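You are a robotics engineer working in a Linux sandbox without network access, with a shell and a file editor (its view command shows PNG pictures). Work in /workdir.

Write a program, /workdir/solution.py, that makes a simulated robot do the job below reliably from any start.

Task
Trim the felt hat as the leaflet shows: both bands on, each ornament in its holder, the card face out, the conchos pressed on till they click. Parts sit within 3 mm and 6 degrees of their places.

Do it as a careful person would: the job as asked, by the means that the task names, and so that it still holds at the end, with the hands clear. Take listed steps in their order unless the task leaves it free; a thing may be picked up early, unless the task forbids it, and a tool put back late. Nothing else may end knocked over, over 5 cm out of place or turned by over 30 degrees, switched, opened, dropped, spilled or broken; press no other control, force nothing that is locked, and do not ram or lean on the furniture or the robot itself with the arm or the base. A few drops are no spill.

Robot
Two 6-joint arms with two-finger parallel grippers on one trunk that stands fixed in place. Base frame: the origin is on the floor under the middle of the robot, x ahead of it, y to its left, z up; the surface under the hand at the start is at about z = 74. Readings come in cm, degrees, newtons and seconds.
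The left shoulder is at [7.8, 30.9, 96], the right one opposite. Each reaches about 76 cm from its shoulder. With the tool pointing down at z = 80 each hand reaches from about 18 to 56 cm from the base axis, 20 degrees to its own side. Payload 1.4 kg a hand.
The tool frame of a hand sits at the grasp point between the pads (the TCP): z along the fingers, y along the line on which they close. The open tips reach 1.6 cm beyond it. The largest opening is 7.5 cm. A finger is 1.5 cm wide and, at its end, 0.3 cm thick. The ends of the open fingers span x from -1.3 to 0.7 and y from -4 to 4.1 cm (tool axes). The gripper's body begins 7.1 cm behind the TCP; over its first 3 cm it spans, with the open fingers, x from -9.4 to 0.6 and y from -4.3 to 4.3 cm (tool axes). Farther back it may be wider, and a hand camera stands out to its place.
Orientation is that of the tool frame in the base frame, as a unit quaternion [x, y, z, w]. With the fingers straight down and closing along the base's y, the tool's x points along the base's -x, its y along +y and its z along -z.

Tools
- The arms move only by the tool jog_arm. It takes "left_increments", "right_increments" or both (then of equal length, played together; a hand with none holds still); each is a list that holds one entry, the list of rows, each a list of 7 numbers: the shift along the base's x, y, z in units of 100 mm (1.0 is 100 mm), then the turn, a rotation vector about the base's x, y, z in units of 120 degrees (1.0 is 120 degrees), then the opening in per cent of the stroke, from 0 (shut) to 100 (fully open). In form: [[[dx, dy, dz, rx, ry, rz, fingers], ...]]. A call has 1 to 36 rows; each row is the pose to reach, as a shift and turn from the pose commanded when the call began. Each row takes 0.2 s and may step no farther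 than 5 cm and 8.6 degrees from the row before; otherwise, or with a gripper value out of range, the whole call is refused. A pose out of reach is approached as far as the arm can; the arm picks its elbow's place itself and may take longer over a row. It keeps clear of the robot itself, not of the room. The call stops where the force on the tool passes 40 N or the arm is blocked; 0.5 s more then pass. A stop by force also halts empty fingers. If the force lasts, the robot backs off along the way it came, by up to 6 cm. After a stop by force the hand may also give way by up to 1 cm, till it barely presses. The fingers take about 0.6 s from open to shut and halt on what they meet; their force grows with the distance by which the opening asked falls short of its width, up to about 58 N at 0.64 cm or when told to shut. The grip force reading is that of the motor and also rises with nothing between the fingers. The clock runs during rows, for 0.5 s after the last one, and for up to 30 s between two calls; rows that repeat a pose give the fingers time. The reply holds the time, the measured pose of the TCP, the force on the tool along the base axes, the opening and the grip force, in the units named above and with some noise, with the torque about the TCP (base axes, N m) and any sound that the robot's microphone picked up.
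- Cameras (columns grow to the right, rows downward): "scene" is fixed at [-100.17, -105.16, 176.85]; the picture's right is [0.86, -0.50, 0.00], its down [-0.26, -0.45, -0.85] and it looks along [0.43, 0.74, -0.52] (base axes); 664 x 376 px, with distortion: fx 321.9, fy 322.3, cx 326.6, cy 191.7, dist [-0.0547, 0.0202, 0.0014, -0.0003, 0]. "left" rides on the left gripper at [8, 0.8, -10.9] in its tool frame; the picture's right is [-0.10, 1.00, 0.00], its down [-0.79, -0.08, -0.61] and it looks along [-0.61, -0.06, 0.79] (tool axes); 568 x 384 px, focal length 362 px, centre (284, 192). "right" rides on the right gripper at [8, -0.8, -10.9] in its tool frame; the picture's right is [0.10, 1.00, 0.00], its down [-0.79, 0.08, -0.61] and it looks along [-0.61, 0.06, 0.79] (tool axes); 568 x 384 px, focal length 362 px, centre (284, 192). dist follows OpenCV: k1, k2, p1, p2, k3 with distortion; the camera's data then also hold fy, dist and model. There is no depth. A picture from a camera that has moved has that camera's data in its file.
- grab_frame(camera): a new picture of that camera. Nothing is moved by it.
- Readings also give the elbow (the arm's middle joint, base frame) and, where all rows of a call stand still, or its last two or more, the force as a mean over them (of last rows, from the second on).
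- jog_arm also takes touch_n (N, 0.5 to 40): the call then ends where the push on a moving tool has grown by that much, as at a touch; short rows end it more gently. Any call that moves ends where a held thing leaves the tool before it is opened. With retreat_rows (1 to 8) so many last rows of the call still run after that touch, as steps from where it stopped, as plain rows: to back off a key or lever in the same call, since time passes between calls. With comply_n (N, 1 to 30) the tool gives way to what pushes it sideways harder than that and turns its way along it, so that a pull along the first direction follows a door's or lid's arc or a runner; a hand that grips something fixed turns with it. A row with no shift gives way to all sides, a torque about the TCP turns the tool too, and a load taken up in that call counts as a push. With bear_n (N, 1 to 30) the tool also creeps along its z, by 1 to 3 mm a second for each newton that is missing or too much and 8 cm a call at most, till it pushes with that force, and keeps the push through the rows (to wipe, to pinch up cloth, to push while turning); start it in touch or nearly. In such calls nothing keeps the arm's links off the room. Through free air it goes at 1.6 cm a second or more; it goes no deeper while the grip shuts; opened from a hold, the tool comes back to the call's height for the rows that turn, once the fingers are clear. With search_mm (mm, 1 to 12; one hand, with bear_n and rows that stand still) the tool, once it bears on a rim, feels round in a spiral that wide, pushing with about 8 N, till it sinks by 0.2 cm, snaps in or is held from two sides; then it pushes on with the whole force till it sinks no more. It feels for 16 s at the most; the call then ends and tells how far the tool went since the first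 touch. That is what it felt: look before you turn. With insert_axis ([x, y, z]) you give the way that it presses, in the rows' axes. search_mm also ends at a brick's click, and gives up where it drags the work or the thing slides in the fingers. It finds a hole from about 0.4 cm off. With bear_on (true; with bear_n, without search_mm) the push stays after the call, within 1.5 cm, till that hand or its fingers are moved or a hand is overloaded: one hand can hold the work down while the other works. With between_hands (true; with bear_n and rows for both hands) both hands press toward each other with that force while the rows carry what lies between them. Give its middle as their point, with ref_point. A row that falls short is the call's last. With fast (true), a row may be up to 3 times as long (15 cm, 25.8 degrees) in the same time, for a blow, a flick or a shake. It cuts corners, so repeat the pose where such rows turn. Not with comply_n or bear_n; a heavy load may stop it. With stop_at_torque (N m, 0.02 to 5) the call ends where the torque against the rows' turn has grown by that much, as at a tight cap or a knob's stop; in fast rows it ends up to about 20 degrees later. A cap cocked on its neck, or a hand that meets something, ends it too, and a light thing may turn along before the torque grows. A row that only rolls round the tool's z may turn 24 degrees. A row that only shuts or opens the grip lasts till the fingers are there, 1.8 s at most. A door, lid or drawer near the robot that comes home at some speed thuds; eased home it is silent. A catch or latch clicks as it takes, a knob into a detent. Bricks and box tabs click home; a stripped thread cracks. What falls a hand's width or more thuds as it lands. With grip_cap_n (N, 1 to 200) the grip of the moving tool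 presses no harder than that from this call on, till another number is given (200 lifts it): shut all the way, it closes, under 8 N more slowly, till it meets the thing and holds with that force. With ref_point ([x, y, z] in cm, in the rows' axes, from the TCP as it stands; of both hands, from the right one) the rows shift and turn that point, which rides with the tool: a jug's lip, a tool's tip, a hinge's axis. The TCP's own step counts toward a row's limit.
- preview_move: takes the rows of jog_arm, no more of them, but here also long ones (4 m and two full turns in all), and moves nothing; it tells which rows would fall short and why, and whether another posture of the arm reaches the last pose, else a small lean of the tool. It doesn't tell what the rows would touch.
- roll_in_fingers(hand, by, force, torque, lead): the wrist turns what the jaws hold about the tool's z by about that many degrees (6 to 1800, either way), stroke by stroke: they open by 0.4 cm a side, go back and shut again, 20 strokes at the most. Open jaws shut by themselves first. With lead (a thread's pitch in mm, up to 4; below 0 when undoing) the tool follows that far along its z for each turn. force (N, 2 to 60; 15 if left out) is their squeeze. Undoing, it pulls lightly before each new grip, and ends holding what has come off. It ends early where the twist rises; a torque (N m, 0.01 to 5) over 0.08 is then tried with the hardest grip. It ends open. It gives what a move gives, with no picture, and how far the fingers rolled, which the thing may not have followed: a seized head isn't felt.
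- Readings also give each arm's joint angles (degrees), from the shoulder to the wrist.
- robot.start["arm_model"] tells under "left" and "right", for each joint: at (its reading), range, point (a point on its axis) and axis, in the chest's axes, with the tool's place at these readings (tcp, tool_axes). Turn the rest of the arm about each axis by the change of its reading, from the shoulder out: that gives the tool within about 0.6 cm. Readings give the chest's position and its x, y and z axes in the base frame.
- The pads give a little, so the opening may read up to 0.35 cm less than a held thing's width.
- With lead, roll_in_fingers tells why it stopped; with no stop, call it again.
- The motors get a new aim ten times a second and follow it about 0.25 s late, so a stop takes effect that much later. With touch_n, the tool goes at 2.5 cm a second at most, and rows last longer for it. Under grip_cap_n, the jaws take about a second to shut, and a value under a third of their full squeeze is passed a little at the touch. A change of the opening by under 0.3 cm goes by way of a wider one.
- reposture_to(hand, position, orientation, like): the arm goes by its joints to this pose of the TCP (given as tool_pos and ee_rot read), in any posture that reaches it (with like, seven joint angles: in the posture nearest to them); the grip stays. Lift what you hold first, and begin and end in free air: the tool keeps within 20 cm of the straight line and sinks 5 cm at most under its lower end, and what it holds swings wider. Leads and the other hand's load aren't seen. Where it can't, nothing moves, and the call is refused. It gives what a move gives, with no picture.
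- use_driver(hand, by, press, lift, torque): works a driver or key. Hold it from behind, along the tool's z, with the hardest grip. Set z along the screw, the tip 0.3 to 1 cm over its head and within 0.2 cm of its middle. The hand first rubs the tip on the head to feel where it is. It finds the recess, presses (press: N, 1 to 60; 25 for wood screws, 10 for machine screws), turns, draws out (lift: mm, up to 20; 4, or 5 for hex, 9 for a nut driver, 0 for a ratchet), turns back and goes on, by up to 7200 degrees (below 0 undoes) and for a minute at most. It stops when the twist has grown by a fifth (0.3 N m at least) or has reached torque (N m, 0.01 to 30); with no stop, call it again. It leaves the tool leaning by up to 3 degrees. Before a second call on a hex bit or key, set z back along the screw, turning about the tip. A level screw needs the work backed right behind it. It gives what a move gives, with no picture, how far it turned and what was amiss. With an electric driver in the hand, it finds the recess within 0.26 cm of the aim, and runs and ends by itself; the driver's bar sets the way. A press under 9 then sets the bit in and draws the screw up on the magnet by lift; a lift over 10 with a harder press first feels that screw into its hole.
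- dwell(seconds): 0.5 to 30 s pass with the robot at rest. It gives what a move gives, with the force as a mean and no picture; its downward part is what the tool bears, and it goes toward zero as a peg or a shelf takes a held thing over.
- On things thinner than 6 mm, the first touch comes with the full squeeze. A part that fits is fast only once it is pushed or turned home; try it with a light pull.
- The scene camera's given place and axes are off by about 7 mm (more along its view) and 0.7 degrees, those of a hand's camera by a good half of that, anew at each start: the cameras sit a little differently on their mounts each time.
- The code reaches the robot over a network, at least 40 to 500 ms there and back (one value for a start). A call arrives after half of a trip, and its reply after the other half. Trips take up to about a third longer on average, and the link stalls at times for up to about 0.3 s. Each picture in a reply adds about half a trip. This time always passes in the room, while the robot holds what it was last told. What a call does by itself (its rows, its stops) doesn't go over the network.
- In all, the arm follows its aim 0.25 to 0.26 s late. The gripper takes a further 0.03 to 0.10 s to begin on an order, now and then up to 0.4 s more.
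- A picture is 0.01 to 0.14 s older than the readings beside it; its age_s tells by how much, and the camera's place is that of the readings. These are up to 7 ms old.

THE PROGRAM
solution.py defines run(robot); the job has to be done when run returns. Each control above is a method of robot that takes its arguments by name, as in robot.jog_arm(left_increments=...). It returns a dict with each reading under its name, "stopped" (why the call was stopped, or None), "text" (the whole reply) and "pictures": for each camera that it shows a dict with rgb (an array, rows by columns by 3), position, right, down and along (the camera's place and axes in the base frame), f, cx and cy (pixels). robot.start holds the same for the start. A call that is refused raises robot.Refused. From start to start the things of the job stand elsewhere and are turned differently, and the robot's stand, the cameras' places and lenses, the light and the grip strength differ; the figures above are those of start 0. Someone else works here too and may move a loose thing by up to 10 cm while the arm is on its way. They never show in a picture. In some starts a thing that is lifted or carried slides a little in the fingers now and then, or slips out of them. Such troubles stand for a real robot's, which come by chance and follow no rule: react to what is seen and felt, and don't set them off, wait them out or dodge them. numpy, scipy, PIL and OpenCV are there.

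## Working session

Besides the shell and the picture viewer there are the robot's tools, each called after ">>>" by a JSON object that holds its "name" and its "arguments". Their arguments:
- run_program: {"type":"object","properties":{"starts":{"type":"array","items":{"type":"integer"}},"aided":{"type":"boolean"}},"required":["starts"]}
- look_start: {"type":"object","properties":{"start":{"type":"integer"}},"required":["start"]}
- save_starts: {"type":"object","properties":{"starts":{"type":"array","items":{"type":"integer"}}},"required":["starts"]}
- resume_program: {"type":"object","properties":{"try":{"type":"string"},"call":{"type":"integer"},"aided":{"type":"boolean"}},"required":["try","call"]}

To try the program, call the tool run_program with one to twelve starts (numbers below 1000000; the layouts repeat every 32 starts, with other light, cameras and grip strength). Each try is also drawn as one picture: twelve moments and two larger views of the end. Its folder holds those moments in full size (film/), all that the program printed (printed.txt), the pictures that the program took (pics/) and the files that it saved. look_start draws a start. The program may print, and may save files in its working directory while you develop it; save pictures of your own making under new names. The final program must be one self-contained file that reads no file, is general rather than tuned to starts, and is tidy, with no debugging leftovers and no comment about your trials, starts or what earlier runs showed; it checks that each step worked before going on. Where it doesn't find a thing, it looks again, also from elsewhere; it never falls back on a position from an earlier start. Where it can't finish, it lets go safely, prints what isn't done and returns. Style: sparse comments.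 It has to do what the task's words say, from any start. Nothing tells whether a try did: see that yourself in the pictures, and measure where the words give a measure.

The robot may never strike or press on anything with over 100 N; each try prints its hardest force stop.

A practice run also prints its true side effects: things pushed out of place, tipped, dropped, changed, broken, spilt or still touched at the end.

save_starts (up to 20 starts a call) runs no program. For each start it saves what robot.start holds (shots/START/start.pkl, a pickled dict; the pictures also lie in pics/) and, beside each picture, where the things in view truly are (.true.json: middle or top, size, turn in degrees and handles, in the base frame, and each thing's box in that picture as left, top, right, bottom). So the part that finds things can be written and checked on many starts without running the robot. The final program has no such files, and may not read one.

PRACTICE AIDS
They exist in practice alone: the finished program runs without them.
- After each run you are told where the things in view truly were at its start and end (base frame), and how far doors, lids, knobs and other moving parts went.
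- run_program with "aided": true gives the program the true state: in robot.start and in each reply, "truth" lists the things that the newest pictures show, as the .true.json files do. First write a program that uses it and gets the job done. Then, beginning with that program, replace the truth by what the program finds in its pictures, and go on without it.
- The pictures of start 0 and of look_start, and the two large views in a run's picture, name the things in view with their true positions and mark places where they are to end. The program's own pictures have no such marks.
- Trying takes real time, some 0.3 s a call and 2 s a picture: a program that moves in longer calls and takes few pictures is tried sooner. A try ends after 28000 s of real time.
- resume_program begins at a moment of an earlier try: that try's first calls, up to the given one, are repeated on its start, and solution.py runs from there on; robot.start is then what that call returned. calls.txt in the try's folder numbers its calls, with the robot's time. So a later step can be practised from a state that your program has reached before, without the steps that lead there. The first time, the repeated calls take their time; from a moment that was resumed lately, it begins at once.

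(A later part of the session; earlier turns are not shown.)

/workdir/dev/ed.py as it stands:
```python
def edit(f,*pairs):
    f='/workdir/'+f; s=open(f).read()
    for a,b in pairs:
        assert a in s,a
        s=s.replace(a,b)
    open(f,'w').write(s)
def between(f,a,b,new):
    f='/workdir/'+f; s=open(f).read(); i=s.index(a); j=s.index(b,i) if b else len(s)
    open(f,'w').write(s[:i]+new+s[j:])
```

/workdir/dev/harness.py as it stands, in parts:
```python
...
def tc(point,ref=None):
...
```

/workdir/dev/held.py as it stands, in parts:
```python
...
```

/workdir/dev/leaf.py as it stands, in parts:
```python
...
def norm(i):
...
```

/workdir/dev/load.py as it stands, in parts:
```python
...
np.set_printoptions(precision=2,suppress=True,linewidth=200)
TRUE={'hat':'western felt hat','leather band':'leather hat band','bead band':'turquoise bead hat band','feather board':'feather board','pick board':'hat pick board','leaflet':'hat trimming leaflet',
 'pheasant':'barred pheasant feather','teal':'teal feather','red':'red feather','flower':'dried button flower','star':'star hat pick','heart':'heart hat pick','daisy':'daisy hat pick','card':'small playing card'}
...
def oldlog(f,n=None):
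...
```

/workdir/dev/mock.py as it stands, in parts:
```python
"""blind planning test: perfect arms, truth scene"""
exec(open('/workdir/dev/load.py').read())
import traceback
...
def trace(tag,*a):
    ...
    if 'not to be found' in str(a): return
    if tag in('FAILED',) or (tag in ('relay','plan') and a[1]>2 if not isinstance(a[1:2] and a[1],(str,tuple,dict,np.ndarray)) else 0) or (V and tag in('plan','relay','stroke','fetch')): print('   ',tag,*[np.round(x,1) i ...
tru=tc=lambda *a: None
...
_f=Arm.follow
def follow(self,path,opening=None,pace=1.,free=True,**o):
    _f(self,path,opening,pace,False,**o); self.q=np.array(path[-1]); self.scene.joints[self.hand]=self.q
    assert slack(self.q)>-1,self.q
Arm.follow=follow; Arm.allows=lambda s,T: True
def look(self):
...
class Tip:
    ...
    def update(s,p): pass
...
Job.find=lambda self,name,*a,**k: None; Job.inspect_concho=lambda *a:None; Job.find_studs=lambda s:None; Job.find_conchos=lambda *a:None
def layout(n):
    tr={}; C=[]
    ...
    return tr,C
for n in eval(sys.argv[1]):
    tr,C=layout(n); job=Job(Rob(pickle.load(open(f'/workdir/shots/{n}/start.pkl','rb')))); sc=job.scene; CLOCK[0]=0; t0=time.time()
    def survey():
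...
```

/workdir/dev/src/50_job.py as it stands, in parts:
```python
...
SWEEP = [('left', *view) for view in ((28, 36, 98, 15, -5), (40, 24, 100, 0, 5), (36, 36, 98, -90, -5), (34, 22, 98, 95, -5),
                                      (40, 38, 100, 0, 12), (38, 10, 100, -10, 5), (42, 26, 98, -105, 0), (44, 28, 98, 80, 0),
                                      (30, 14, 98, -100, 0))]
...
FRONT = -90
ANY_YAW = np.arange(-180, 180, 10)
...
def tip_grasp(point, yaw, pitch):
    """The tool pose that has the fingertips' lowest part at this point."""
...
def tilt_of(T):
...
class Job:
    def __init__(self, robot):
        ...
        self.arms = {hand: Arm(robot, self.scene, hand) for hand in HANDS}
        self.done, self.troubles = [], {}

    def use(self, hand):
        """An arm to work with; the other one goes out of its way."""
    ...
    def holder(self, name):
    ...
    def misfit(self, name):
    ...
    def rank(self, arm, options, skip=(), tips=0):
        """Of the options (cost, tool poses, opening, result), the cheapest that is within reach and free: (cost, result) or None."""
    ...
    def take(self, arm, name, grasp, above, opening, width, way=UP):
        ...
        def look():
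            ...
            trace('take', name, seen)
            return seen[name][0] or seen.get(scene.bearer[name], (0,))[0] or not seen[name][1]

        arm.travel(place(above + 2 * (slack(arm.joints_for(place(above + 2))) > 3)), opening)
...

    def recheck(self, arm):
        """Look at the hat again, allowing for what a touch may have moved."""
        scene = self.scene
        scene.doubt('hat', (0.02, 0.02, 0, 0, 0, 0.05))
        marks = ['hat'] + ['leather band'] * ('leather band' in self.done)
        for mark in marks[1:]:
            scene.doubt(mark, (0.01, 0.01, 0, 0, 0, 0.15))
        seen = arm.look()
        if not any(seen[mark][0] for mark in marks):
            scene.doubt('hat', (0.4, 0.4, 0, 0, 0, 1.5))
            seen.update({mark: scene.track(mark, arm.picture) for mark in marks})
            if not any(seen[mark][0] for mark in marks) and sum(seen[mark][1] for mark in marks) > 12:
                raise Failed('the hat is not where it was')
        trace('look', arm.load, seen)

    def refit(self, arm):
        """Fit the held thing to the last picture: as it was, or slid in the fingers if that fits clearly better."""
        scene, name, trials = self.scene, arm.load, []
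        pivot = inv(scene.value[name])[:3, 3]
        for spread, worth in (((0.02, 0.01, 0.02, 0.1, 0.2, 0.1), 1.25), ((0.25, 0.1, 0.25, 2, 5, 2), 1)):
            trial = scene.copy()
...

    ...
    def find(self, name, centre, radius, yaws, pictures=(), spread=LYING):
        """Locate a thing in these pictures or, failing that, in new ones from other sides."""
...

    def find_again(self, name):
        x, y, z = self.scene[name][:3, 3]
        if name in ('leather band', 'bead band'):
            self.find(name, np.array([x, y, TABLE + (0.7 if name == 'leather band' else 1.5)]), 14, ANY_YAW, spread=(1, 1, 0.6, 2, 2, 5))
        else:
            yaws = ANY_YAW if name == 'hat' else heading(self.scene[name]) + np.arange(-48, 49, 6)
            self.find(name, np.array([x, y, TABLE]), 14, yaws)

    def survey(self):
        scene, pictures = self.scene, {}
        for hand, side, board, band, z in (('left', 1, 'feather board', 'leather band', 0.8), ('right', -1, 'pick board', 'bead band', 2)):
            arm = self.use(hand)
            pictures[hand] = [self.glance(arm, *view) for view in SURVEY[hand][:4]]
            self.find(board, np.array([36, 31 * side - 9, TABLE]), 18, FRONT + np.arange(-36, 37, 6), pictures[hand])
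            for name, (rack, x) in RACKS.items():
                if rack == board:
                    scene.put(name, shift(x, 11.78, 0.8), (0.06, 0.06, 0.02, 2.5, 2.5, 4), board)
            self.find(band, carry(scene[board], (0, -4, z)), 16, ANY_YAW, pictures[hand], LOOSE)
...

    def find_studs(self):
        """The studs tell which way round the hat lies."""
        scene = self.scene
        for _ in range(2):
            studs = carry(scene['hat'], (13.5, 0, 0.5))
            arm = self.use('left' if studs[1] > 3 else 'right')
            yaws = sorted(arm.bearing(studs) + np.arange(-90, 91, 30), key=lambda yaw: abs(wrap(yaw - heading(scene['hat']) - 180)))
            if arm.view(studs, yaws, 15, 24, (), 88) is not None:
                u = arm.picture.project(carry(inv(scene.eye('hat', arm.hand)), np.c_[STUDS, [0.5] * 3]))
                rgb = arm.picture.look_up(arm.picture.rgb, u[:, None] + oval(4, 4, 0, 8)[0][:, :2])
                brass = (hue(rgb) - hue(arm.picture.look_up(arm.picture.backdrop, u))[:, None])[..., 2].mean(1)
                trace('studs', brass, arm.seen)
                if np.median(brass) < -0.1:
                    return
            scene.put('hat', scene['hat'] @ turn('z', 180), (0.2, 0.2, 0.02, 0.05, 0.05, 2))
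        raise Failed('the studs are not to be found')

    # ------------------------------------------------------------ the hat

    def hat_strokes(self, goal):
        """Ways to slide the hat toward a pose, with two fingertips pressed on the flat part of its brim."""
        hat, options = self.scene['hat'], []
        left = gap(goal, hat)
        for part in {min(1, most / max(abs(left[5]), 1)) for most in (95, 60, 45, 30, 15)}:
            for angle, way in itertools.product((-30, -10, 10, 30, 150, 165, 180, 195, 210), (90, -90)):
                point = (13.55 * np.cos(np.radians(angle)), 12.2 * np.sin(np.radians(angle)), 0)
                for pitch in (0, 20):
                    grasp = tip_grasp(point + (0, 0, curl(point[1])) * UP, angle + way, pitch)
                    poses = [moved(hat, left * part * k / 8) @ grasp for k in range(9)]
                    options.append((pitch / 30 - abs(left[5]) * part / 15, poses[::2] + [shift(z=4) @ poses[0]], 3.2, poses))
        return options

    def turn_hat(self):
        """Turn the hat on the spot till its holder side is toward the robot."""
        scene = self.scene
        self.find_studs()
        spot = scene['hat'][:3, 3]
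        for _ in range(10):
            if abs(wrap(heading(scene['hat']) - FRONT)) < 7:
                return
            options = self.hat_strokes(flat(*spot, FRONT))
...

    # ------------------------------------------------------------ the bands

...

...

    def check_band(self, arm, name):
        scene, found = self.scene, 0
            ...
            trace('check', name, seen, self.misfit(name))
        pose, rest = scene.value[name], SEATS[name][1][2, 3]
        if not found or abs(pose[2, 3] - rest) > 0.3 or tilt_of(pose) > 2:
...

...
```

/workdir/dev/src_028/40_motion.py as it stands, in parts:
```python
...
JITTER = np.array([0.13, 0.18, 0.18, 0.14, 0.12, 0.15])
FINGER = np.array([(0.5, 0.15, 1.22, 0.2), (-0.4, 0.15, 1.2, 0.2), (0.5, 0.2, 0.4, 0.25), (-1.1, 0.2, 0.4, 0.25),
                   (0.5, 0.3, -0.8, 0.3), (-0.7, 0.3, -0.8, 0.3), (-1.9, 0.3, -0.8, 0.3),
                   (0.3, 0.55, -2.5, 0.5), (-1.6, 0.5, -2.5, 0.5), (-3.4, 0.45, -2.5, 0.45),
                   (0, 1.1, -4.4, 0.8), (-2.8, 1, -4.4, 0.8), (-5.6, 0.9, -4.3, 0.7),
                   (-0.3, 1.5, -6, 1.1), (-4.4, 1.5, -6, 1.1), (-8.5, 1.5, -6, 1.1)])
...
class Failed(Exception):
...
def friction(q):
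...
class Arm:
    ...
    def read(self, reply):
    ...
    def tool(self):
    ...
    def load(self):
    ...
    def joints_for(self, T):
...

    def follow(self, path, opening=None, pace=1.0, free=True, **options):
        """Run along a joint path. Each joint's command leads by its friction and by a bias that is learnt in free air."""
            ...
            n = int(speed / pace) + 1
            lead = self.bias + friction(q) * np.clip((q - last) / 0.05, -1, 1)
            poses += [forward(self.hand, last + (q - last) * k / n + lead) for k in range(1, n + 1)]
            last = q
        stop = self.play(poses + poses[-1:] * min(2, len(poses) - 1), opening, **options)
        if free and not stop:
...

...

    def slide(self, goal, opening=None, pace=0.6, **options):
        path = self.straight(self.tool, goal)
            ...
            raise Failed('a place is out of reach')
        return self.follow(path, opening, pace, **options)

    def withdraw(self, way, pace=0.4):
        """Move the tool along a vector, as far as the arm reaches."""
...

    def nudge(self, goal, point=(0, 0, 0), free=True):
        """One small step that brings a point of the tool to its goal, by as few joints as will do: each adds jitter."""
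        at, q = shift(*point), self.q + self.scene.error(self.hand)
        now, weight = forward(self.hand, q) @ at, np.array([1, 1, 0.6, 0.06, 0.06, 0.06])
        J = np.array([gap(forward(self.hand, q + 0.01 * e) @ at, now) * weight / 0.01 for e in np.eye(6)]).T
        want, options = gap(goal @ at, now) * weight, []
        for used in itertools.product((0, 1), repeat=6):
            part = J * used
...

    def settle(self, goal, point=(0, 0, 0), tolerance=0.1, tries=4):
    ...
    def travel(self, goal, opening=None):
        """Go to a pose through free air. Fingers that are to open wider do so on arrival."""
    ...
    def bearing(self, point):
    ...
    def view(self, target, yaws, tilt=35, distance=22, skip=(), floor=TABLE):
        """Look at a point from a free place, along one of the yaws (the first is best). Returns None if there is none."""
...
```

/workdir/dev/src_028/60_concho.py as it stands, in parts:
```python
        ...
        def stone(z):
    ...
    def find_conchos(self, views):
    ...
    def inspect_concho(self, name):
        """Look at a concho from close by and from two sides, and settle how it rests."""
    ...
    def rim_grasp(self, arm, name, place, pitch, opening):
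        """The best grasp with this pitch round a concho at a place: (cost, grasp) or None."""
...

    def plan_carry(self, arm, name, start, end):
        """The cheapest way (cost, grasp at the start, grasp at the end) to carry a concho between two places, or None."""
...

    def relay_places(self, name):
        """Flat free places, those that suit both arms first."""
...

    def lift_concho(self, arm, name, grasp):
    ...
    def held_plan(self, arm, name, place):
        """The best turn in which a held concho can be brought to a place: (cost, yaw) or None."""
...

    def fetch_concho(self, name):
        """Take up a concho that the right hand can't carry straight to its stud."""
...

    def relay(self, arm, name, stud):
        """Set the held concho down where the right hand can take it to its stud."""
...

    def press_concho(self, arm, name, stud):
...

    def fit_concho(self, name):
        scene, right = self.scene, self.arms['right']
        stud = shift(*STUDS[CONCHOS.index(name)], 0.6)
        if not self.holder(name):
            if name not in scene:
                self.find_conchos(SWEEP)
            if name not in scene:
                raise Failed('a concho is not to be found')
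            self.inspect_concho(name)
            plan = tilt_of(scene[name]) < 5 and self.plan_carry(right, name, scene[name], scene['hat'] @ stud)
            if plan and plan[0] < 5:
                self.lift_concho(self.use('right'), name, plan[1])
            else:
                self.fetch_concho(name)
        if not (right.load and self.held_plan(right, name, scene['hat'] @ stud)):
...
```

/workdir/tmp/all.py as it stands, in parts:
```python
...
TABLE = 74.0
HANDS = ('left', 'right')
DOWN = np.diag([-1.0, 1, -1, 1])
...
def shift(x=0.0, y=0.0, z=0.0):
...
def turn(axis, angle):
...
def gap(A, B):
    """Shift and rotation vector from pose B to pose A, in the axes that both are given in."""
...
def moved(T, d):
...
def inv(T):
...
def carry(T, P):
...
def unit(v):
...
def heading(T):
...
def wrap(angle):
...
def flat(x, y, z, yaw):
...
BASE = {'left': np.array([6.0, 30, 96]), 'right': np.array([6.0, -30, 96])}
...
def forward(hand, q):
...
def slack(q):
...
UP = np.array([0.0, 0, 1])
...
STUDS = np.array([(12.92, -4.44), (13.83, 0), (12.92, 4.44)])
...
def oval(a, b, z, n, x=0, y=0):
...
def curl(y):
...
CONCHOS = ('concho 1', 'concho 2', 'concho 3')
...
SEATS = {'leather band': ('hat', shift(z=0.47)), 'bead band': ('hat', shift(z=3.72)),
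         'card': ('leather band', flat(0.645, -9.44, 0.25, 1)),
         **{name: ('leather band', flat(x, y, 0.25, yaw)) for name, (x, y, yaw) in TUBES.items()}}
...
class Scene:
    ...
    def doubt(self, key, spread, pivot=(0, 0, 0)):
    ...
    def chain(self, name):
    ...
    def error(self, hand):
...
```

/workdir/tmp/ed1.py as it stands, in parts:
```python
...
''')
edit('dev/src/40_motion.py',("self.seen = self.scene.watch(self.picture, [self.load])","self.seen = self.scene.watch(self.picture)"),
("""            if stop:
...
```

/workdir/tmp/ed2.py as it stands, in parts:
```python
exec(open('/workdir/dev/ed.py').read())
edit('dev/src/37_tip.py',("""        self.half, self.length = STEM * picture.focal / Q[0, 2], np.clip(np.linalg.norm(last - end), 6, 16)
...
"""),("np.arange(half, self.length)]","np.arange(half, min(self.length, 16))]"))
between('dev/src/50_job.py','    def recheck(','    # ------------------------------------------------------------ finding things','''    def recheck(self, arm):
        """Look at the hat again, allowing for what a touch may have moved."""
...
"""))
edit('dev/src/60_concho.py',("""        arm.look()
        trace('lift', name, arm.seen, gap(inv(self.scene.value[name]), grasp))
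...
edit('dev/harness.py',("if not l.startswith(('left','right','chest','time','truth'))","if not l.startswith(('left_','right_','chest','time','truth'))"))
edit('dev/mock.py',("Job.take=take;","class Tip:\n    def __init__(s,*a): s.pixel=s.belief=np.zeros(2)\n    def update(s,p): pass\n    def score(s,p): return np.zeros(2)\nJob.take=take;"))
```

```bash
cd /workdir; export OMP_NUM_THREADS=1; cat > tmp/e.py <<'E'
exec(open('/workdir/dev/ed.py').read())
edit('dev/src/40_motion.py',
("FINGER = np.array([(0.5, 0.15, 1.22","GIVE = np.array([0.7, 0.7, 0.7, 1.2, 4.5, 4.5])\nFINGER = np.array([(0.5, 0.15, 1.22"),
("    def follow(self, path, opening=None, pace=1.0, free=True, **options):","    def follow(self, path, opening=None, pace=1.0, free=True, strain=0):"),
("            lead = self.bias + friction(q)","            lead = self.bias + strain + friction(q)"),
("min(2, len(poses) - 1), opening, **options)","min(2, len(poses) - 1), opening)"),
('''    def slide(self, goal, opening=None, pace=0.6, **options):''','''    def slide(self, goal, pace=0.6, free=True):'''),
("        return self.follow(path, opening, pace, **options)\n","        return self.follow(path, pace, free)\n"),
("    def follow(self, path, opening=None, pace=1.0,","    def follow(self, path, pace=1.0,"),
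("min(2, len(poses) - 1), opening)","min(2, len(poses) - 1))"),
('''    def nudge(self, goal, point=(0, 0, 0), free=True):''','''    def jacobian(self, point):
        """Shift and turn of a point of the tool for a degree of each joint."""
        at, q = shift(*point), self.q + self.scene.error(self.hand)
        return np.array([gap(forward(self.hand, q + 0.01 * e) @ at, forward(self.hand, q) @ at) / 0.01 for e in np.eye(6)]).T

    def drag(self, poses, push):
        """Bear down with the fingertips and lead them level through these poses.

        The soft joints are commanded beyond their places by what the force takes; its level part is learnt from the lag.
        """
        force = np.array([0.0, 0, -push])
        for k, T in enumerate([poses[0]] * 2 + poses[1:] + [poses[-1]] * 3):
            if k == 2:
                force[:2] = 0.6 * push * unit((T - poses[0])[:2, 3])
            q = self.joints_for(shift(z=self.tool[2, 3] - T[2, 3] - 0.2) @ T)
            strain = GIVE * 0.573 * (force @ self.jacobian(1.3 * UP)[:3]) * (0.6 if k == 0 else 1)
            if slack(q) < 0 or self.follow([q], 0.35, False, strain):
                break
            lag = (T - self.tool)[:2, 3]
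            trace('drag', lag, force, self.tool[2, 3] - T[2, 3], self.reply[self.hand + '_wrist_force'])
            if k > len(poses) - 1 and np.linalg.norm(lag) < 0.5:
                break
            force[:2] = np.clip(force[:2] + 1.8 * lag, -2 * push, 2 * push)
        self.follow([self.q], free=False)

    def nudge(self, goal, point=(0, 0, 0), free=True):'''),
('''        at, q = shift(*point), self.q + self.scene.error(self.hand)
        now, weight = forward(self.hand, q) @ at, np.array([1, 1, 0.6, 0.06, 0.06, 0.06])
        J = np.array([gap(forward(self.hand, q + 0.01 * e) @ at, now) * weight / 0.01 for e in np.eye(6)]).T
        want, options = gap(goal @ at, now) * weight, []
''','''        weight = np.array([1, 1, 0.6, 0.06, 0.06, 0.06])
        J, options = self.jacobian(point) * weight[:, None], []
        want = gap(goal @ shift(*point), self.tool @ shift(*point)) * weight
'''))
edit('dev/src/50_job.py',
("        self.done, self.troubles = [], {}","        self.done, self.troubles, self.vouched = [], {}, set()"),
('''            return seen[name][0] or seen.get(scene.bearer[name], (0,))[0] or not seen[name][1]
''','''            return seen[name][0] or seen.get(scene.bearer[name], (0,))[0] or seen[name][1] < 12 or name in self.vouched
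'''))
between('dev/src/50_job.py',"    def recheck(self, arm):","    def refit(self, arm):",'''    def recheck(self, arm):
        """Look at the hat again, allowing for what a touch may have moved."""
        scene = self.scene
        marks = [name for name in scene.bearer if 'hat' in scene.chain(name)]
        scene.doubt('hat', (0.02, 0.02, 0, 0, 0, 0.05))
        if 'leather band' in marks:
            scene.doubt('leather band', (0.01, 0.01, 0, 0, 0, 0.15))
        seen = arm.look()
        if not any(seen[mark][0] for mark in marks):
            scene.doubt('hat', (0.4, 0.4, 0, 0, 0, 1.5))
            seen.update({mark: scene.track(mark, arm.picture) for mark in marks[::-1]})
            found, expected = np.sum([seen[mark] for mark in marks], 0)
            if not found and expected > 12 and 'hat' not in self.vouched:
                raise Failed('the hat is not where it was')
        trace('look', arm.load, seen)

''')
edit('dev/src/50_job.py',
('''        for spread, worth in (((0.02, 0.01, 0.02, 0.1, 0.2, 0.1), 1.25), ((0.25, 0.1, 0.25, 2, 5, 2), 1)):''',
'''        slid = (0.2, 0.2, 0.2, 1, 1, 0) if name in CONCHOS else (0.25, 0.1, 0.25, 2, 5, 2)
        for spread, worth in (((0.02, 0.01, 0.02, 0.1, 0.2, 0.1), 1.25), (slid, 1)):'''))
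between('dev/src/50_job.py',"    def find_again(self, name):","    def survey(self):",'''    def find_again(self, name):
        """Search round the place where a thing was. If it still lies there, later pictures need not prove it."""
        before = self.scene[name]
        x, y, yaws = *before[:2, 3], heading(before) + np.arange(-42, 43, 7)
        if name in ('leather band', 'bead band'):
            self.find(name, np.array([x, y, TABLE + (0.7 if name == 'leather band' else 1.5)]), 14, ANY_YAW, spread=(1, 1, 0.6, 2, 2, 5))
        else:
            self.find(name, np.array([x, y, TABLE]), 14, yaws)
        if name == 'hat' and 'leather band' in self.done:
            self.scene.doubt('hat', (0.2, 0.2, 0, 0, 0, 6))
            self.view_band(next((arm for arm in self.arms.values() if arm.load), self.arms['right']), 0, 'leather band')
        elif name == 'hat' and 'hat' in self.done:
            self.find_studs()
        if np.linalg.norm((self.scene[name] - before)[:2, 3]) < 1.2:
            self.vouched.add(name)

''')
between('dev/src/50_job.py',"    def find_studs(self):","    # ------------------------------------------------------------ the bands",'''    def find_studs(self):
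        """The studs tell how the hat is turned."""
        scene = self.scene
        for side in (0, 180, 90, -90):
            there = scene['hat'] @ turn('z', side)
            studs = carry(there, (13.5, 0, 0.5))
            arm = self.use('left' if studs[1] > 3 else 'right')
            yaws = sorted(arm.bearing(studs) + np.arange(-90, 91, 30), key=lambda yaw: abs(wrap(yaw - heading(there) - 180)))
            scene.doubt('hat', (0.1, 0.1, 0, 0, 0, 4))
            seen = arm.view(studs, yaws, 15, 24, (), 88)
            if seen is None:
                continue
            marks = scene.stud_marks(arm.picture)
            trace('studs', marks.max(), marks.argmax(), seen)
            if marks.max() > 0.075:
                scene.put('hat', scene['hat'] @ turn('z', marks.argmax()), (0.3, 0.3, 0.02, 0.05, 0.05, 1))
                scene.track('hat', arm.picture)
                return
            if not seen['hat'][0] and 'hat' not in self.vouched:
                raise Failed('the hat is not where it was')
        raise Failed('the studs are not to be found')

    # ------------------------------------------------------------ the hat

    def hat_strokes(self, spot):
        """Ways to turn the hat to the front, with two fingertips pressed on the flat part of its brim."""
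        hat, options = self.scene['hat'], []
        left = gap(flat(*spot, FRONT), hat)
        left[:3] *= min(1, abs(left[5]) / 20 / (np.linalg.norm(left[:3]) + 0.1))
        for part in {min(1, most / abs(left[5])) for most in (95, 60, 45, 30, 15)}:
            for angle, way in itertools.product((-30, -10, 10, 30, 150, 165, 180, 195, 210), (90, -90)):
                x, y = 13.55 * np.cos(np.radians(angle)), 12.2 * np.sin(np.radians(angle))
                for pitch in (0, 20):
                    grasp = tip_grasp((x, y, curl(y)), angle + way, pitch)
                    poses = [moved(hat, left * k) @ grasp for k in np.linspace(0, part, int(abs(left[5]) * part / 10) + 3)]
                    options.append((pitch / 30 - abs(left[5]) * part / 15, [*poses[::2], poses[-1], shift(z=4) @ poses[0]], 3.4, poses))
        return options

    def turn_hat(self):
        """Turn the hat on the spot till its holder side is toward the robot."""
        scene = self.scene
        self.find_studs()
        spot = scene['hat'][:3, 3]
        for _ in range(8):
            if abs(wrap(heading(scene['hat']) - FRONT)) < 9:
                return
            options = self.hat_strokes(spot)
            plans = [(*plan, hand) for hand, arm in self.arms.items() if (plan := self.rank(arm, options, ['hat'], 0.5))]
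            if not plans:
                raise Failed('no hand can turn the hat')
            _, poses, hand = min(plans, key=lambda plan: plan[0])
            arm, planned = self.use(hand), scene['hat']
            arm.travel(shift(z=4) @ poses[0], 3.4)
            self.recheck(arm)
            poses = [shift(*(scene['hat'] - planned)[:3, 3]) @ T for T in poses]
            grasp = inv(scene['hat']) @ poses[0]
            arm.slide(shift(z=1) @ poses[0])
            arm.settle(shift(z=0.8) @ poses[0], tolerance=0.2)
            arm.drag(poses, 7)
            expected = arm.tool @ inv(grasp)
            trace('stroke', hand, heading(scene['hat']), heading(expected), expected[:2, 3])
            scene.put('hat', flat(*expected[:2, 3], TABLE, heading(expected)), (2, 2, 0.02, 0.05, 0.05, 10))
            arm.withdraw(4 * UP)
            self.find('hat', scene['hat'][:3, 3], 8, heading(scene['hat']) + np.arange(-70, 71, 7))
            self.find_studs()
        raise Failed('the hat does not turn')

''')
between('dev/src/50_job.py',"    def check_band(self, arm, name):","        pose, rest = scene.value[name]",'''    def view_band(self, arm, angle, name):
        """Look at the hat's holder side. Returns how many of a band's edge points were found."""
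        point = carry(self.scene['hat'] @ turn('z', angle), (0, -9, 2.5))
        seen = self.use(arm.hand).view(point, arm.bearing(point) + np.array([0, 20, -20, 40, -40]), 40, 24, list(SEATS))
        trace('check', name, seen, self.misfit(name))
        return seen[name][0] if seen else 0

    def check_band(self, arm, name):
        scene, found = self.scene, sum(self.view_band(arm, angle, name) for angle in (-35, 35))
''')
between('dev/src/60_concho.py',"    def plan_carry(self","    def relay_places(",'''    def plan_carry(self, arm, name, start, end, steepest=20):
        """The cheapest way (cost, grasp at the start) to carry a concho between two places, or None."""
        plans = []
        for pitch in (0, 10, -10, 20, -20, 30, -30, 38):
            if abs(pitch) > steepest or (plans and abs(pitch) / 12.5 > min(plan[0] for plan in plans)):
                break
            taking = self.rim_grasp(arm, name, start, pitch, 3.9)
            leaving = taking and self.rim_grasp(arm, name, end, pitch, 3.3)
            if leaving:
                plans.append((taking[0] + leaving[0], taking[1]))
        return min(plans, key=lambda plan: plan[0], default=None)

''')
between('dev/src/60_concho.py',"    def fetch_concho(self","    def relay(self",'''    def plan_fetch(self, name, start):
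        """A way (cost, grasp, hand) to take up a concho from this place and set it down near the hat, or None."""
        for hand in sorted(HANDS, key=lambda hand: np.linalg.norm(start[:3, 3] - BASE[hand])):
            arm = self.arms[hand]
            if self.plan_carry(arm, name, start, start, 40):
                plans = [plan for place in self.relay_places(name)[:12:3] if (plan := self.plan_carry(arm, name, start, place, 40))]
                if plans:
                    return *min(plans, key=lambda plan: plan[0]), hand

    def drag_ends(self, name):
        """Near places to which a concho can slide over the free table, and where a hand can grasp it."""
        start, ends = self.scene[name][:3, 3], []
        for length, angle in itertools.product((5, 8, 11, 14, 18), np.radians(range(0, 360, 15))):
            end = start + length * np.array([np.cos(angle), np.sin(angle), 0])
            way = np.linspace(start, end, 12)[2:, None] + oval(1.5, 1.5, 0.7, 10)[0]
            if (end[0] > 23 and min(np.linalg.norm((end - base)[:2]) for base in BASE.values()) < 57
                    and self.scene.distance(way, [name]).min() > 0.3 and self.plan_fetch(name, shift(*end))):
                ends.append(end)
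                if len(ends) == 3:
                    break
        return ends

    def drag_concho(self, name):
        """Slide a concho that no hand can grasp, with the shut fingertips on its stone."""
        scene, options = self.scene, []
        start, tips = scene[name][:3, 3], np.r_[FINGER[:2, :3], FINGER[:2, :3] * (1, -1, 1)]
        for end in self.drag_ends(name):
            for yaw, lean, spin in itertools.product(range(0, 360, 20), (10, 20, 30, 40, 48, 55), range(0, 360, 20)):
                R = turn('z', yaw) @ turn('y', -lean) @ turn('z', spin) @ DOWN
                touch = shift(*1.1 * UP - min(carry(R, tips), key=lambda tip: tip[2]) - 0.2 * unit(end - start)) @ R
                poses = [shift(*p) @ touch for p in (start + 2.5 * UP, start, end)]
                options.append((lean / 20 + np.linalg.norm(end - start) / 10, poses, 0, (touch, end - start)))
        plans = [(*plan, hand) for hand, arm in self.arms.items() if (plan := self.rank(arm, options, [name]))]
        if not plans:
            raise Failed('a concho is out of reach')
        _, (touch, way), hand = min(plans, key=lambda plan: plan[0])
        trace('plan drag', name, hand, [plan[0] for plan in plans], way, tilt_of(touch @ DOWN))
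        arm = self.use(hand)

        def place(height, part=0):
            return shift(*scene[name][:3, 3] + height * UP + part * way) @ touch

        arm.travel(place(2.5), 0)
        for height in (2.5, 1.2, 0.6):
            arm.settle(place(height), 1.3 * UP, 0.15, 3)
            seen = arm.look()
            trace('over', name, seen, scene[name][:3, 3], tc(scene[name][:3, 3]))
            if seen[name][1] > 15 and not seen[name][0] and height > 2:
                raise Failed('a concho is not where it was')
        arm.settle(place(0.5), 1.3 * UP)
        arm.drag([place(0, part) for part in np.linspace(0, 1, int(np.linalg.norm(way) / 2) + 2)], 4)
        scene.put(name, shift(*(arm.tool - touch)[:2, 3], TABLE))
        arm.withdraw(4 * UP)
        self.inspect_concho(name)

    def take_concho(self, name, stud):
        """Take up a concho: with the right hand if that can carry it straight to its stud."""
        scene = self.scene
        if name not in scene:
            self.find_conchos(SWEEP)
        if name not in scene:
            raise Failed('a concho is not to be found')
        self.inspect_concho(name)
        for _ in range(3):
            direct = tilt_of(scene[name]) < 5 and self.plan_carry(self.arms['right'], name, scene[name], stud)
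            plan = (*direct, 'right') if direct and direct[0] < 5 else self.plan_fetch(name, scene[name])
            if plan:
                trace('fetch', name, plan[0], plan[2], tilt_of(plan[1] @ DOWN))
                return self.lift_concho(self.use(plan[2]), name, plan[1])
            self.drag_concho(name)
        raise Failed('a concho is out of reach')

''')
between('dev/src/60_concho.py',"    def fit_concho(self",None,'''    def fit_concho(self, name):
        """A concho that is held steeply, or that would not click, is first set down and taken anew."""
        scene, right = self.scene, self.arms['right']
        stud, stale = shift(*STUDS[CONCHOS.index(name)], 0.6), self.holder(name)
        if not stale:
            self.take_concho(name, scene['hat'] @ stud)
        if stale or not right.load or tilt_of(inv(scene.value[name]) @ DOWN) > 24 or not self.held_plan(right, name, scene['hat'] @ stud):
            self.relay(self.use(self.holder(name).hand), name, scene['hat'] @ stud)
            plan = self.plan_carry(self.use('right'), name, scene[name], scene['hat'] @ stud)
            if not plan:
                raise Failed('a concho is out of reach')
            self.lift_concho(right, name, plan[1])
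        self.press_concho(right, name, stud)
''')
edit('dev/mock.py',("def follow(self,path,opening=None,pace=1.,free=True,**o):\n    _f(self,path,opening,pace,False,**o)","def follow(self,path,pace=1.,free=True,strain=0):\n    _f(self,path,pace,False,0)"),
("tag in('plan','relay','stroke','fetch')","tag in('plan','relay','stroke','fetch','plan drag')"),
("Arm.follow=follow;","def drag(self,poses,push): self.follow([self.joints_for(T) for T in poses])\nArm.drag=drag; Arm.follow=follow;"))
E
python3 tmp/e.py; grep -n "follow(\|slide(" dev/src/*.py | grep -v "def " | cut -c1-170; python3 - <<'E'
import pickle,glob,json
import numpy as np
exec(open('/workdir/dev/load.py').read())
C={}
for f in glob.glob('runs/028_*/log.pkl'):
    L=pickle.load(open(f,'rb')); c=[]
    for e in L['log'][:150]:
        for t in e['r'].get('truth',[]) or []:
            if 'concho' in t['name'] and all(np.linalg.norm(np.subtract(t['centre'],u['centre']))>1 for u in c): c.append(t)
    print(int(f.split('/')[1][9:])%32,[(t['centre'],t['tilt']) for t in c], c[0]['size'])
E
```

```text
dev/src/40_motion.py:138:        return self.follow(path, pace, free)
dev/src/40_motion.py:145:                return self.follow(path, pace=pace)
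dev/src/40_motion.py:166:            if slack(q) < 0 or self.follow([q], 0.35, False, strain):
dev/src/40_motion.py:173:        self.follow([self.q], free=False)
dev/src/40_motion.py:184:        return self.follow([self.q + min(options, key=lambda option: option[0])[1]], free=free)
dev/src/40_motion.py:260:        stop = self.follow([q for q in corners for _ in range(2)][:-1], pace=0.7 if self.load else 1.0)
dev/src/50_job.py:85:        arm.slide(place(above))
dev/src/50_job.py:89:        arm.slide(place(0.25))
dev/src/50_job.py:100:            arm.slide(place(above))
dev/src/50_job.py:243:            arm.slide(shift(z=1) @ poses[0])
dev/src/50_job.py:305:            arm.slide(goal(z)[0], pace=0.4)
dev/src/50_job.py:314:        arm.slide(arm.tool @ shift(z=-2.5), pace=0.4)
dev/src/55_ornament.py:97:        arm.slide(goal(1.0)[0])
dev/src/60_concho.py:204:        arm.slide(place @ flat(0, 0, -0.1, yaw) @ inv(scene.value[name]), pace=0.3, free=False)
3 [([53.3, 19.1, 74.5], 0), ([49.7, 8.8, 74.5], 0), ([27.8, 17.4, 75.3], 0)] [2.4, 2.4, 1.0]
17 [([40.3, 41.6, 74.9], 25), ([58.5, 27.9, 74.5], 0), ([23.8, -5.2, 74.5], 0)] [2.4, 2.4, 1.0]
21 [([52.1, 39.4, 74.5], 0), ([68.1, 24.3, 74.5], 0), ([61.6, 19.5, 74.5], 0)] [2.4, 2.4, 1.0]
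6 [([61.4, 24.3, 74.5], 0), ([40.2, 6.7, 75.3], 0), ([64.2, 14.5, 74.5], 0)] [2.4, 2.4, 1.0]
20 [([35.7, 26.8, 74.5], 0), ([62.4, -1.4, 74.5], 0), ([50.4, -2.5, 74.5], 0)] [2.4, 2.4, 1.0]
9 [([44.7, 41.7, 74.5], 0), ([53.8, 26.6, 74.5], 0), ([17.6, -8.2, 74.5], 0)] [2.4, 2.4, 1.0]
0 [([26.5, 27.3, 74.5], 0), ([64.9, 10.6, 74.5], 0), ([60.1, 9.8, 74.5], 0)] [2.4, 2.4, 1.0]
30 [([45.1, 39.9, 74.5], 0), ([38.0, 43.1, 74.5], 0), ([24.2, 7.2, 74.5], 0)] [2.4, 2.4, 1.0]
2 [([41.4, 43.2, 74.5], 0), ([46.2, 26.2, 75.3], 0), ([50.6, 43.9, 74.5], 0)] [2.4, 2.4, 1.0]
25 [([29.0, -6.6, 74.5], 0), ([70.3, 14.9, 74.5], 0), ([27.9, -14.6, 74.5], 0)] [2.4, 2.4, 1.0]
14 [([46.7, 33.7, 75.1], 37), ([41.4, 12.3, 75.3], 0), ([47.7, 27.0, 74.9], 24)] [2.4, 2.4, 1.0]
12 [([52.4, 37.1, 75.0], 27), ([27.9, 1.2, 74.5], 0), ([59.1, 18.3, 74.5], 0)] [2.4, 2.4, 1.0]
```

```bash
cd /workdir; export OMP_NUM_THREADS=1; cat > dev/layouts.py <<'E'
"""collect the start truth of each layout from saved starts and logs -> tmp/layouts.pkl"""
exec(open('/workdir/dev/load.py').read())
out={}
for n in range(32):
    m=37 if n==5 else n; tr={}; C=[]
    L=[t for f in glob.glob(f'/workdir/shots/{m}/pics/*.true.json') for t in (lambda j: j if isinstance(j,list) else next(v for v in j.values() if isinstance(v,list)))(json.load(open(f)))]
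    for f in glob.glob(f'/workdir/runs/008_start{m}/log.pkl'): L+=list(oldlog(f)[2].values())
    for f in glob.glob('/workdir/runs/0[2-9]*/log.pkl'):
        r,s=f.split('/')[-2].split('_start')
        if int(s)%32==n and int(r)>=25:
            P=pickle.load(open(f,'rb'))
            L+=[t for e in P['log'][:28] for t in e['r'].get('truth',[]) or []]
    for t in L:
        if 'concho' in t['name']:
            if len(C)<3 and all(np.linalg.norm(np.subtract(t['centre'],c['centre']))>1 for c in C): C.append(t)
        else: tr.setdefault(t['name'],t)
    out[n]=tr,C
    h=tr[TRUE['hat']]; lf=tr.get(TRUE['leaflet'])
    print(n,'hat',h['centre'][:2],h['yaw'],'fb',tr[TRUE['feather board']]['centre'][:2],'pb',tr[TRUE['pick board']]['centre'][:2],'leaf',lf and lf['centre'][:2],[(*t['centre'][:2],t['tilt']) for t in C])
pickle.dump(out,open('/workdir/tmp/layouts.pkl','wb'))
E
timeout 500 python3 dev/layouts.py
```

```text
0 hat [38.7, -17.4] 90.0 fb [37.5, 13.0] pb [38.2, -48.6] leaf [70.9, -20.8] [(26.5, 27.3, 0), (64.9, 10.6, 0), (60.1, 9.8, 0)]
1 hat [48.3, -8.0] -88.0 fb [42.8, 24.5] pb [40.3, -41.5] leaf [77.2, -11.0] [(58.6, 21.1, 23), (75.4, 17.1, 0), (70.9, 23.3, 0)]
2 hat [42.5, -9.0] -90.0 fb [37.5, 21.8] pb [36.3, -41.0] leaf [71.7, -6.9] [(41.4, 43.2, 0), (46.2, 26.2, 0), (50.6, 43.9, 0)]
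3 hat [36.2, -14.2] -90.0 fb [31.0, 17.5] pb [32.0, -46.6] leaf [64.5, -13.6] [(53.3, 19.1, 0), (49.7, 8.8, 0), (27.8, 17.4, 0)]
4 hat [38.7, -4.6] -87.0 fb [32.5, 28.0] pb [32.8, -36.3] leaf [67.7, -5.5] [(38.8, 49.4, 0), (56.7, 26.9, 0), (62.4, 26.9, 0)]
5 hat [37.8, -7.5] -87.0 fb [31.5, 25.6] pb [30.9, -40.7] leaf [67.3, -8.6] [(56.8, 31.0, 0), (28.3, 25.7, 0), (57.2, 18.8, 0)]
6 hat [37.5, -14.0] -90.0 fb [31.8, 17.3] pb [31.0, -44.6] leaf [65.6, -12.4] [(61.4, 24.3, 0), (40.2, 6.7, 0), (64.2, 14.5, 0)]
7 hat [38.0, -7.4] -90.0 fb [32.5, 23.0] pb [33.2, -40.3] leaf [66.6, -11.2] [(35.9, 44.2, 0), (25.9, 39.5, 0), (48.2, 34.2, 28)]
8 hat [42.5, -4.0] -90.0 fb [36.6, 28.7] pb [35.9, -35.4] leaf [71.5, -6.0] [(55.2, 28.0, 0), (43.1, 47.4, 0), (22.6, -1.2, 0)]
9 hat [39.3, -9.6] -88.0 fb [32.5, 21.3] pb [32.4, -40.7] leaf [66.9, -7.5] [(44.7, 41.7, 0), (53.8, 26.6, 0), (17.6, -8.2, 0)]
10 hat [37.5, -9.0] -90.0 fb [30.4, 22.0] pb [32.9, -41.4] leaf [66.8, -8.9] [(30.4, 42.7, 0), (50.9, 22.1, 0), (19.8, -1.8, 0)]
11 hat [34.9, -4.8] 5.0 fb [32.5, 28.0] pb [29.5, -35.2] leaf [67.2, -2.7] [(29.3, 32.7, 0), (42.7, 44.4, 0), (49.2, 40.5, 0)]
12 hat [48.0, -8.6] -87.0 fb [40.8, 25.3] pb [42.2, -39.7] leaf [76.2, -10.4] [(52.4, 37.1, 27), (27.9, 1.2, 0), (59.1, 18.3, 0)]
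13 hat [47.5, -4.0] -90.0 fb [40.2, 30.7] pb [41.7, -34.9] leaf None [(59.1, 34.1, 0), (29.1, -13.8, 0), (37.0, 25.4, 0)]
14 hat [35.6, -9.5] -91.0 fb [31.9, 23.6] pb [33.0, -40.9] leaf [67.1, -9.1] [(41.4, 12.3, 0), (47.7, 27.0, 24), (46.7, 33.7, 37)]
15 hat [42.7, -14.1] -90.0 fb [37.5, 18.0] pb [38.0, -44.8] leaf None [(32.5, 35.2, 0), (53.2, 11.0, 28)]
16 hat [37.4, -4.5] -90.0 fb [31.3, 27.5] pb [31.9, -36.2] leaf None [(51.7, 33.6, 0), (46.5, 40.2, 35), (34.3, 45.3, 0)]
17 hat [42.5, -4.0] -90.0 fb [36.9, 28.1] pb [37.3, -36.2] leaf [70.0, -4.9] [(40.3, 41.6, 25), (58.5, 27.9, 0), (23.8, -5.2, 0)]
18 hat [40.9, -19.5] -89.0 fb [35.8, 12.0] pb [36.2, -50.5] leaf None [(55.7, 7.2, 0), (46.4, 29.1, 0), (54.3, 0.0, 0)]
19 hat [42.5, -9.0] -90.0 fb [37.3, 21.8] pb [36.0, -39.7] leaf None [(34.2, 26.6, 0), (33.2, 41.4, 0), (62.1, 28.7, 0)]
20 hat [43.2, -21.2] -4.0 fb [42.5, 13.0] pb [42.5, -51.0] leaf [77.8, -16.3] [(35.7, 26.8, 0), (62.4, -1.4, 0), (50.4, -2.5, 0)]
21 hat [45.4, -8.4] 178.0 fb [41.0, 22.4] pb [42.9, -38.6] leaf None [(52.1, 39.4, 0), (68.1, 24.3, 0), (61.6, 19.5, 0)]
22 hat [47.5, -14.0] -90.0 fb [41.7, 18.1] pb [43.1, -45.4] leaf None []
23 hat [41.9, -13.1] -88.0 fb [37.5, 18.0] pb [35.8, -46.4] leaf None [(45.0, 35.8, 0), (50.2, 35.1, 0)]
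24 hat [47.1, -18.0] -93.0 fb [40.7, 14.8] pb [40.9, -50.3] leaf None []
25 hat [47.6, -13.1] -90.0 fb [41.5, 20.6] pb [42.8, -45.5] leaf [77.3, -17.0] [(29.0, -6.6, 0), (70.3, 14.9, 0), (27.9, -14.6, 0)]
26 hat [47.5, -14.0] -90.0 fb [40.8, 17.1] pb [41.5, -46.0] leaf None [(45.8, 34.7, 0), (50.9, 34.7, 0)]
27 hat [42.5, -19.0] -90.0 fb [36.7, 15.2] pb [37.1, -50.8] leaf None [(63.3, 15.3, 0), (52.8, 6.1, 0)]
28 hat [37.5, -14.0] -90.0 fb [30.8, 17.1] pb [33.0, -45.7] leaf None [(41.4, 37.1, 0), (64.6, 12.5, 0)]
29 hat [38.9, 1.1] -91.0 fb [31.5, 32.6] pb [29.9, -30.0] leaf None [(55.0, 32.7, 0), (54.2, 27.9, 0)]
30 hat [44.1, -9.6] -87.0 fb [37.5, 23.0] pb [35.0, -41.5] leaf [72.7, -7.6] [(45.1, 39.9, 0), (38.0, 43.1, 0), (24.2, 7.2, 0)]
31 hat [35.6, -8.9] -89.0 fb [31.0, 26.0] pb [32.9, -40.0] leaf None [(41.3, 37.7, 37), (39.5, 11.5, 27), (37.9, 16.8, 0)]
```

```bash
cd /workdir; export OMP_NUM_THREADS=1; python3 - <<'E'
exec(open('/workdir/dev/ed.py').read())
between('dev/mock.py','def layout(n):','for n in eval','''LAY=pickle.load(open('/workdir/tmp/layouts.pkl','rb'))
def layout(n):
    tr,C=LAY[n%32]
    if TRUE['leaflet'] not in tr:
        a,b=tr[TRUE['feather board']]['centre'],tr[TRUE['pick board']]['centre']
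        tr[TRUE['leaflet']]=dict(centre=[(a[0]+b[0])/2+35,(a[1]+b[1])/2,87],yaw=-90)
    return tr,C
''')
edit('dev/mock.py',("shots/{n}/start.pkl","shots/{37 if n==5 else n}/start.pkl"))
E
ls -la tmp/*.pkl; timeout 500 python3 dev/held.py tmp/held28.pkl 028_start{2,3,32,41,44,49,57}; timeout 300 python3 tmp/t2.py star,heart,daisy a tmp/held28.pkl
```

```text
-rw-r--r-- 1 agent agent   339348 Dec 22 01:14 tmp/M.pkl
-rw-r--r-- 1 agent agent 65895133 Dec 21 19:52 tmp/fits.pkl
-rw-r--r-- 1 agent agent 65928721 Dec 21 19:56 tmp/fits2.pkl
-rw-r--r-- 1 agent agent 93666877 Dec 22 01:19 tmp/held25.pkl
-rw-r--r-- 1 agent agent    84195 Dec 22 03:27 tmp/layouts.pkl
-rw-r--r-- 1 agent agent    52062 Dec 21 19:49 tmp/tracks19.pkl
-rw-r--r-- 1 agent agent    43252 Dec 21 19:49 tmp/tracks2.pkl
-rw-r--r-- 1 agent agent    54050 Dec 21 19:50 tmp/tracks30.pkl
313
('028_start2', 'star') half 3.5 len 35.3 angle 25
('028_start2', 'heart') half 3.6 len 37.1 angle 26
('028_start2', 'daisy') half 3.5 len 35.8 angle 25
('028_start3', 'star') half 3.5 len 34.8 angle 25
('028_start3', 'heart') half 3.5 len 35.6 angle 25
('028_start3', 'daisy') half 3.4 len 25.9 angle 22
('028_start32', 'star') half 3.9 len 69.0 angle 34
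('028_start32', 'heart') half 3.7 len 30.8 angle 24
('028_start32', 'daisy') half 3.6 len 34.7 angle 23
('028_start41', 'star') half 3.7 len 35.0 angle 23
('028_start41', 'heart') half 3.7 len 31.3 angle 24
('028_start41', 'daisy') half 3.7 len 36.0 angle 24
('028_start44', 'star') half 4.0 len 69.3 angle 33
('028_start44', 'heart') half 3.8 len 57.3 angle 28
('028_start44', 'daisy') half 3.8 len 48.2 angle 27
('028_start49', 'star') half 3.5 len 25.0 angle 21
('028_start49', 'heart') half 3.6 len 30.2 angle 25
('028_start49', 'daisy') half 3.5 len 34.5 angle 24
('028_start57', 'star') half 4.3 len 93.9 angle 47
('028_start57', 'heart') half 3.8 len 49.0 angle 32
('028_start57', 'daisy') half 4.1 len 94.5 angle 42
```

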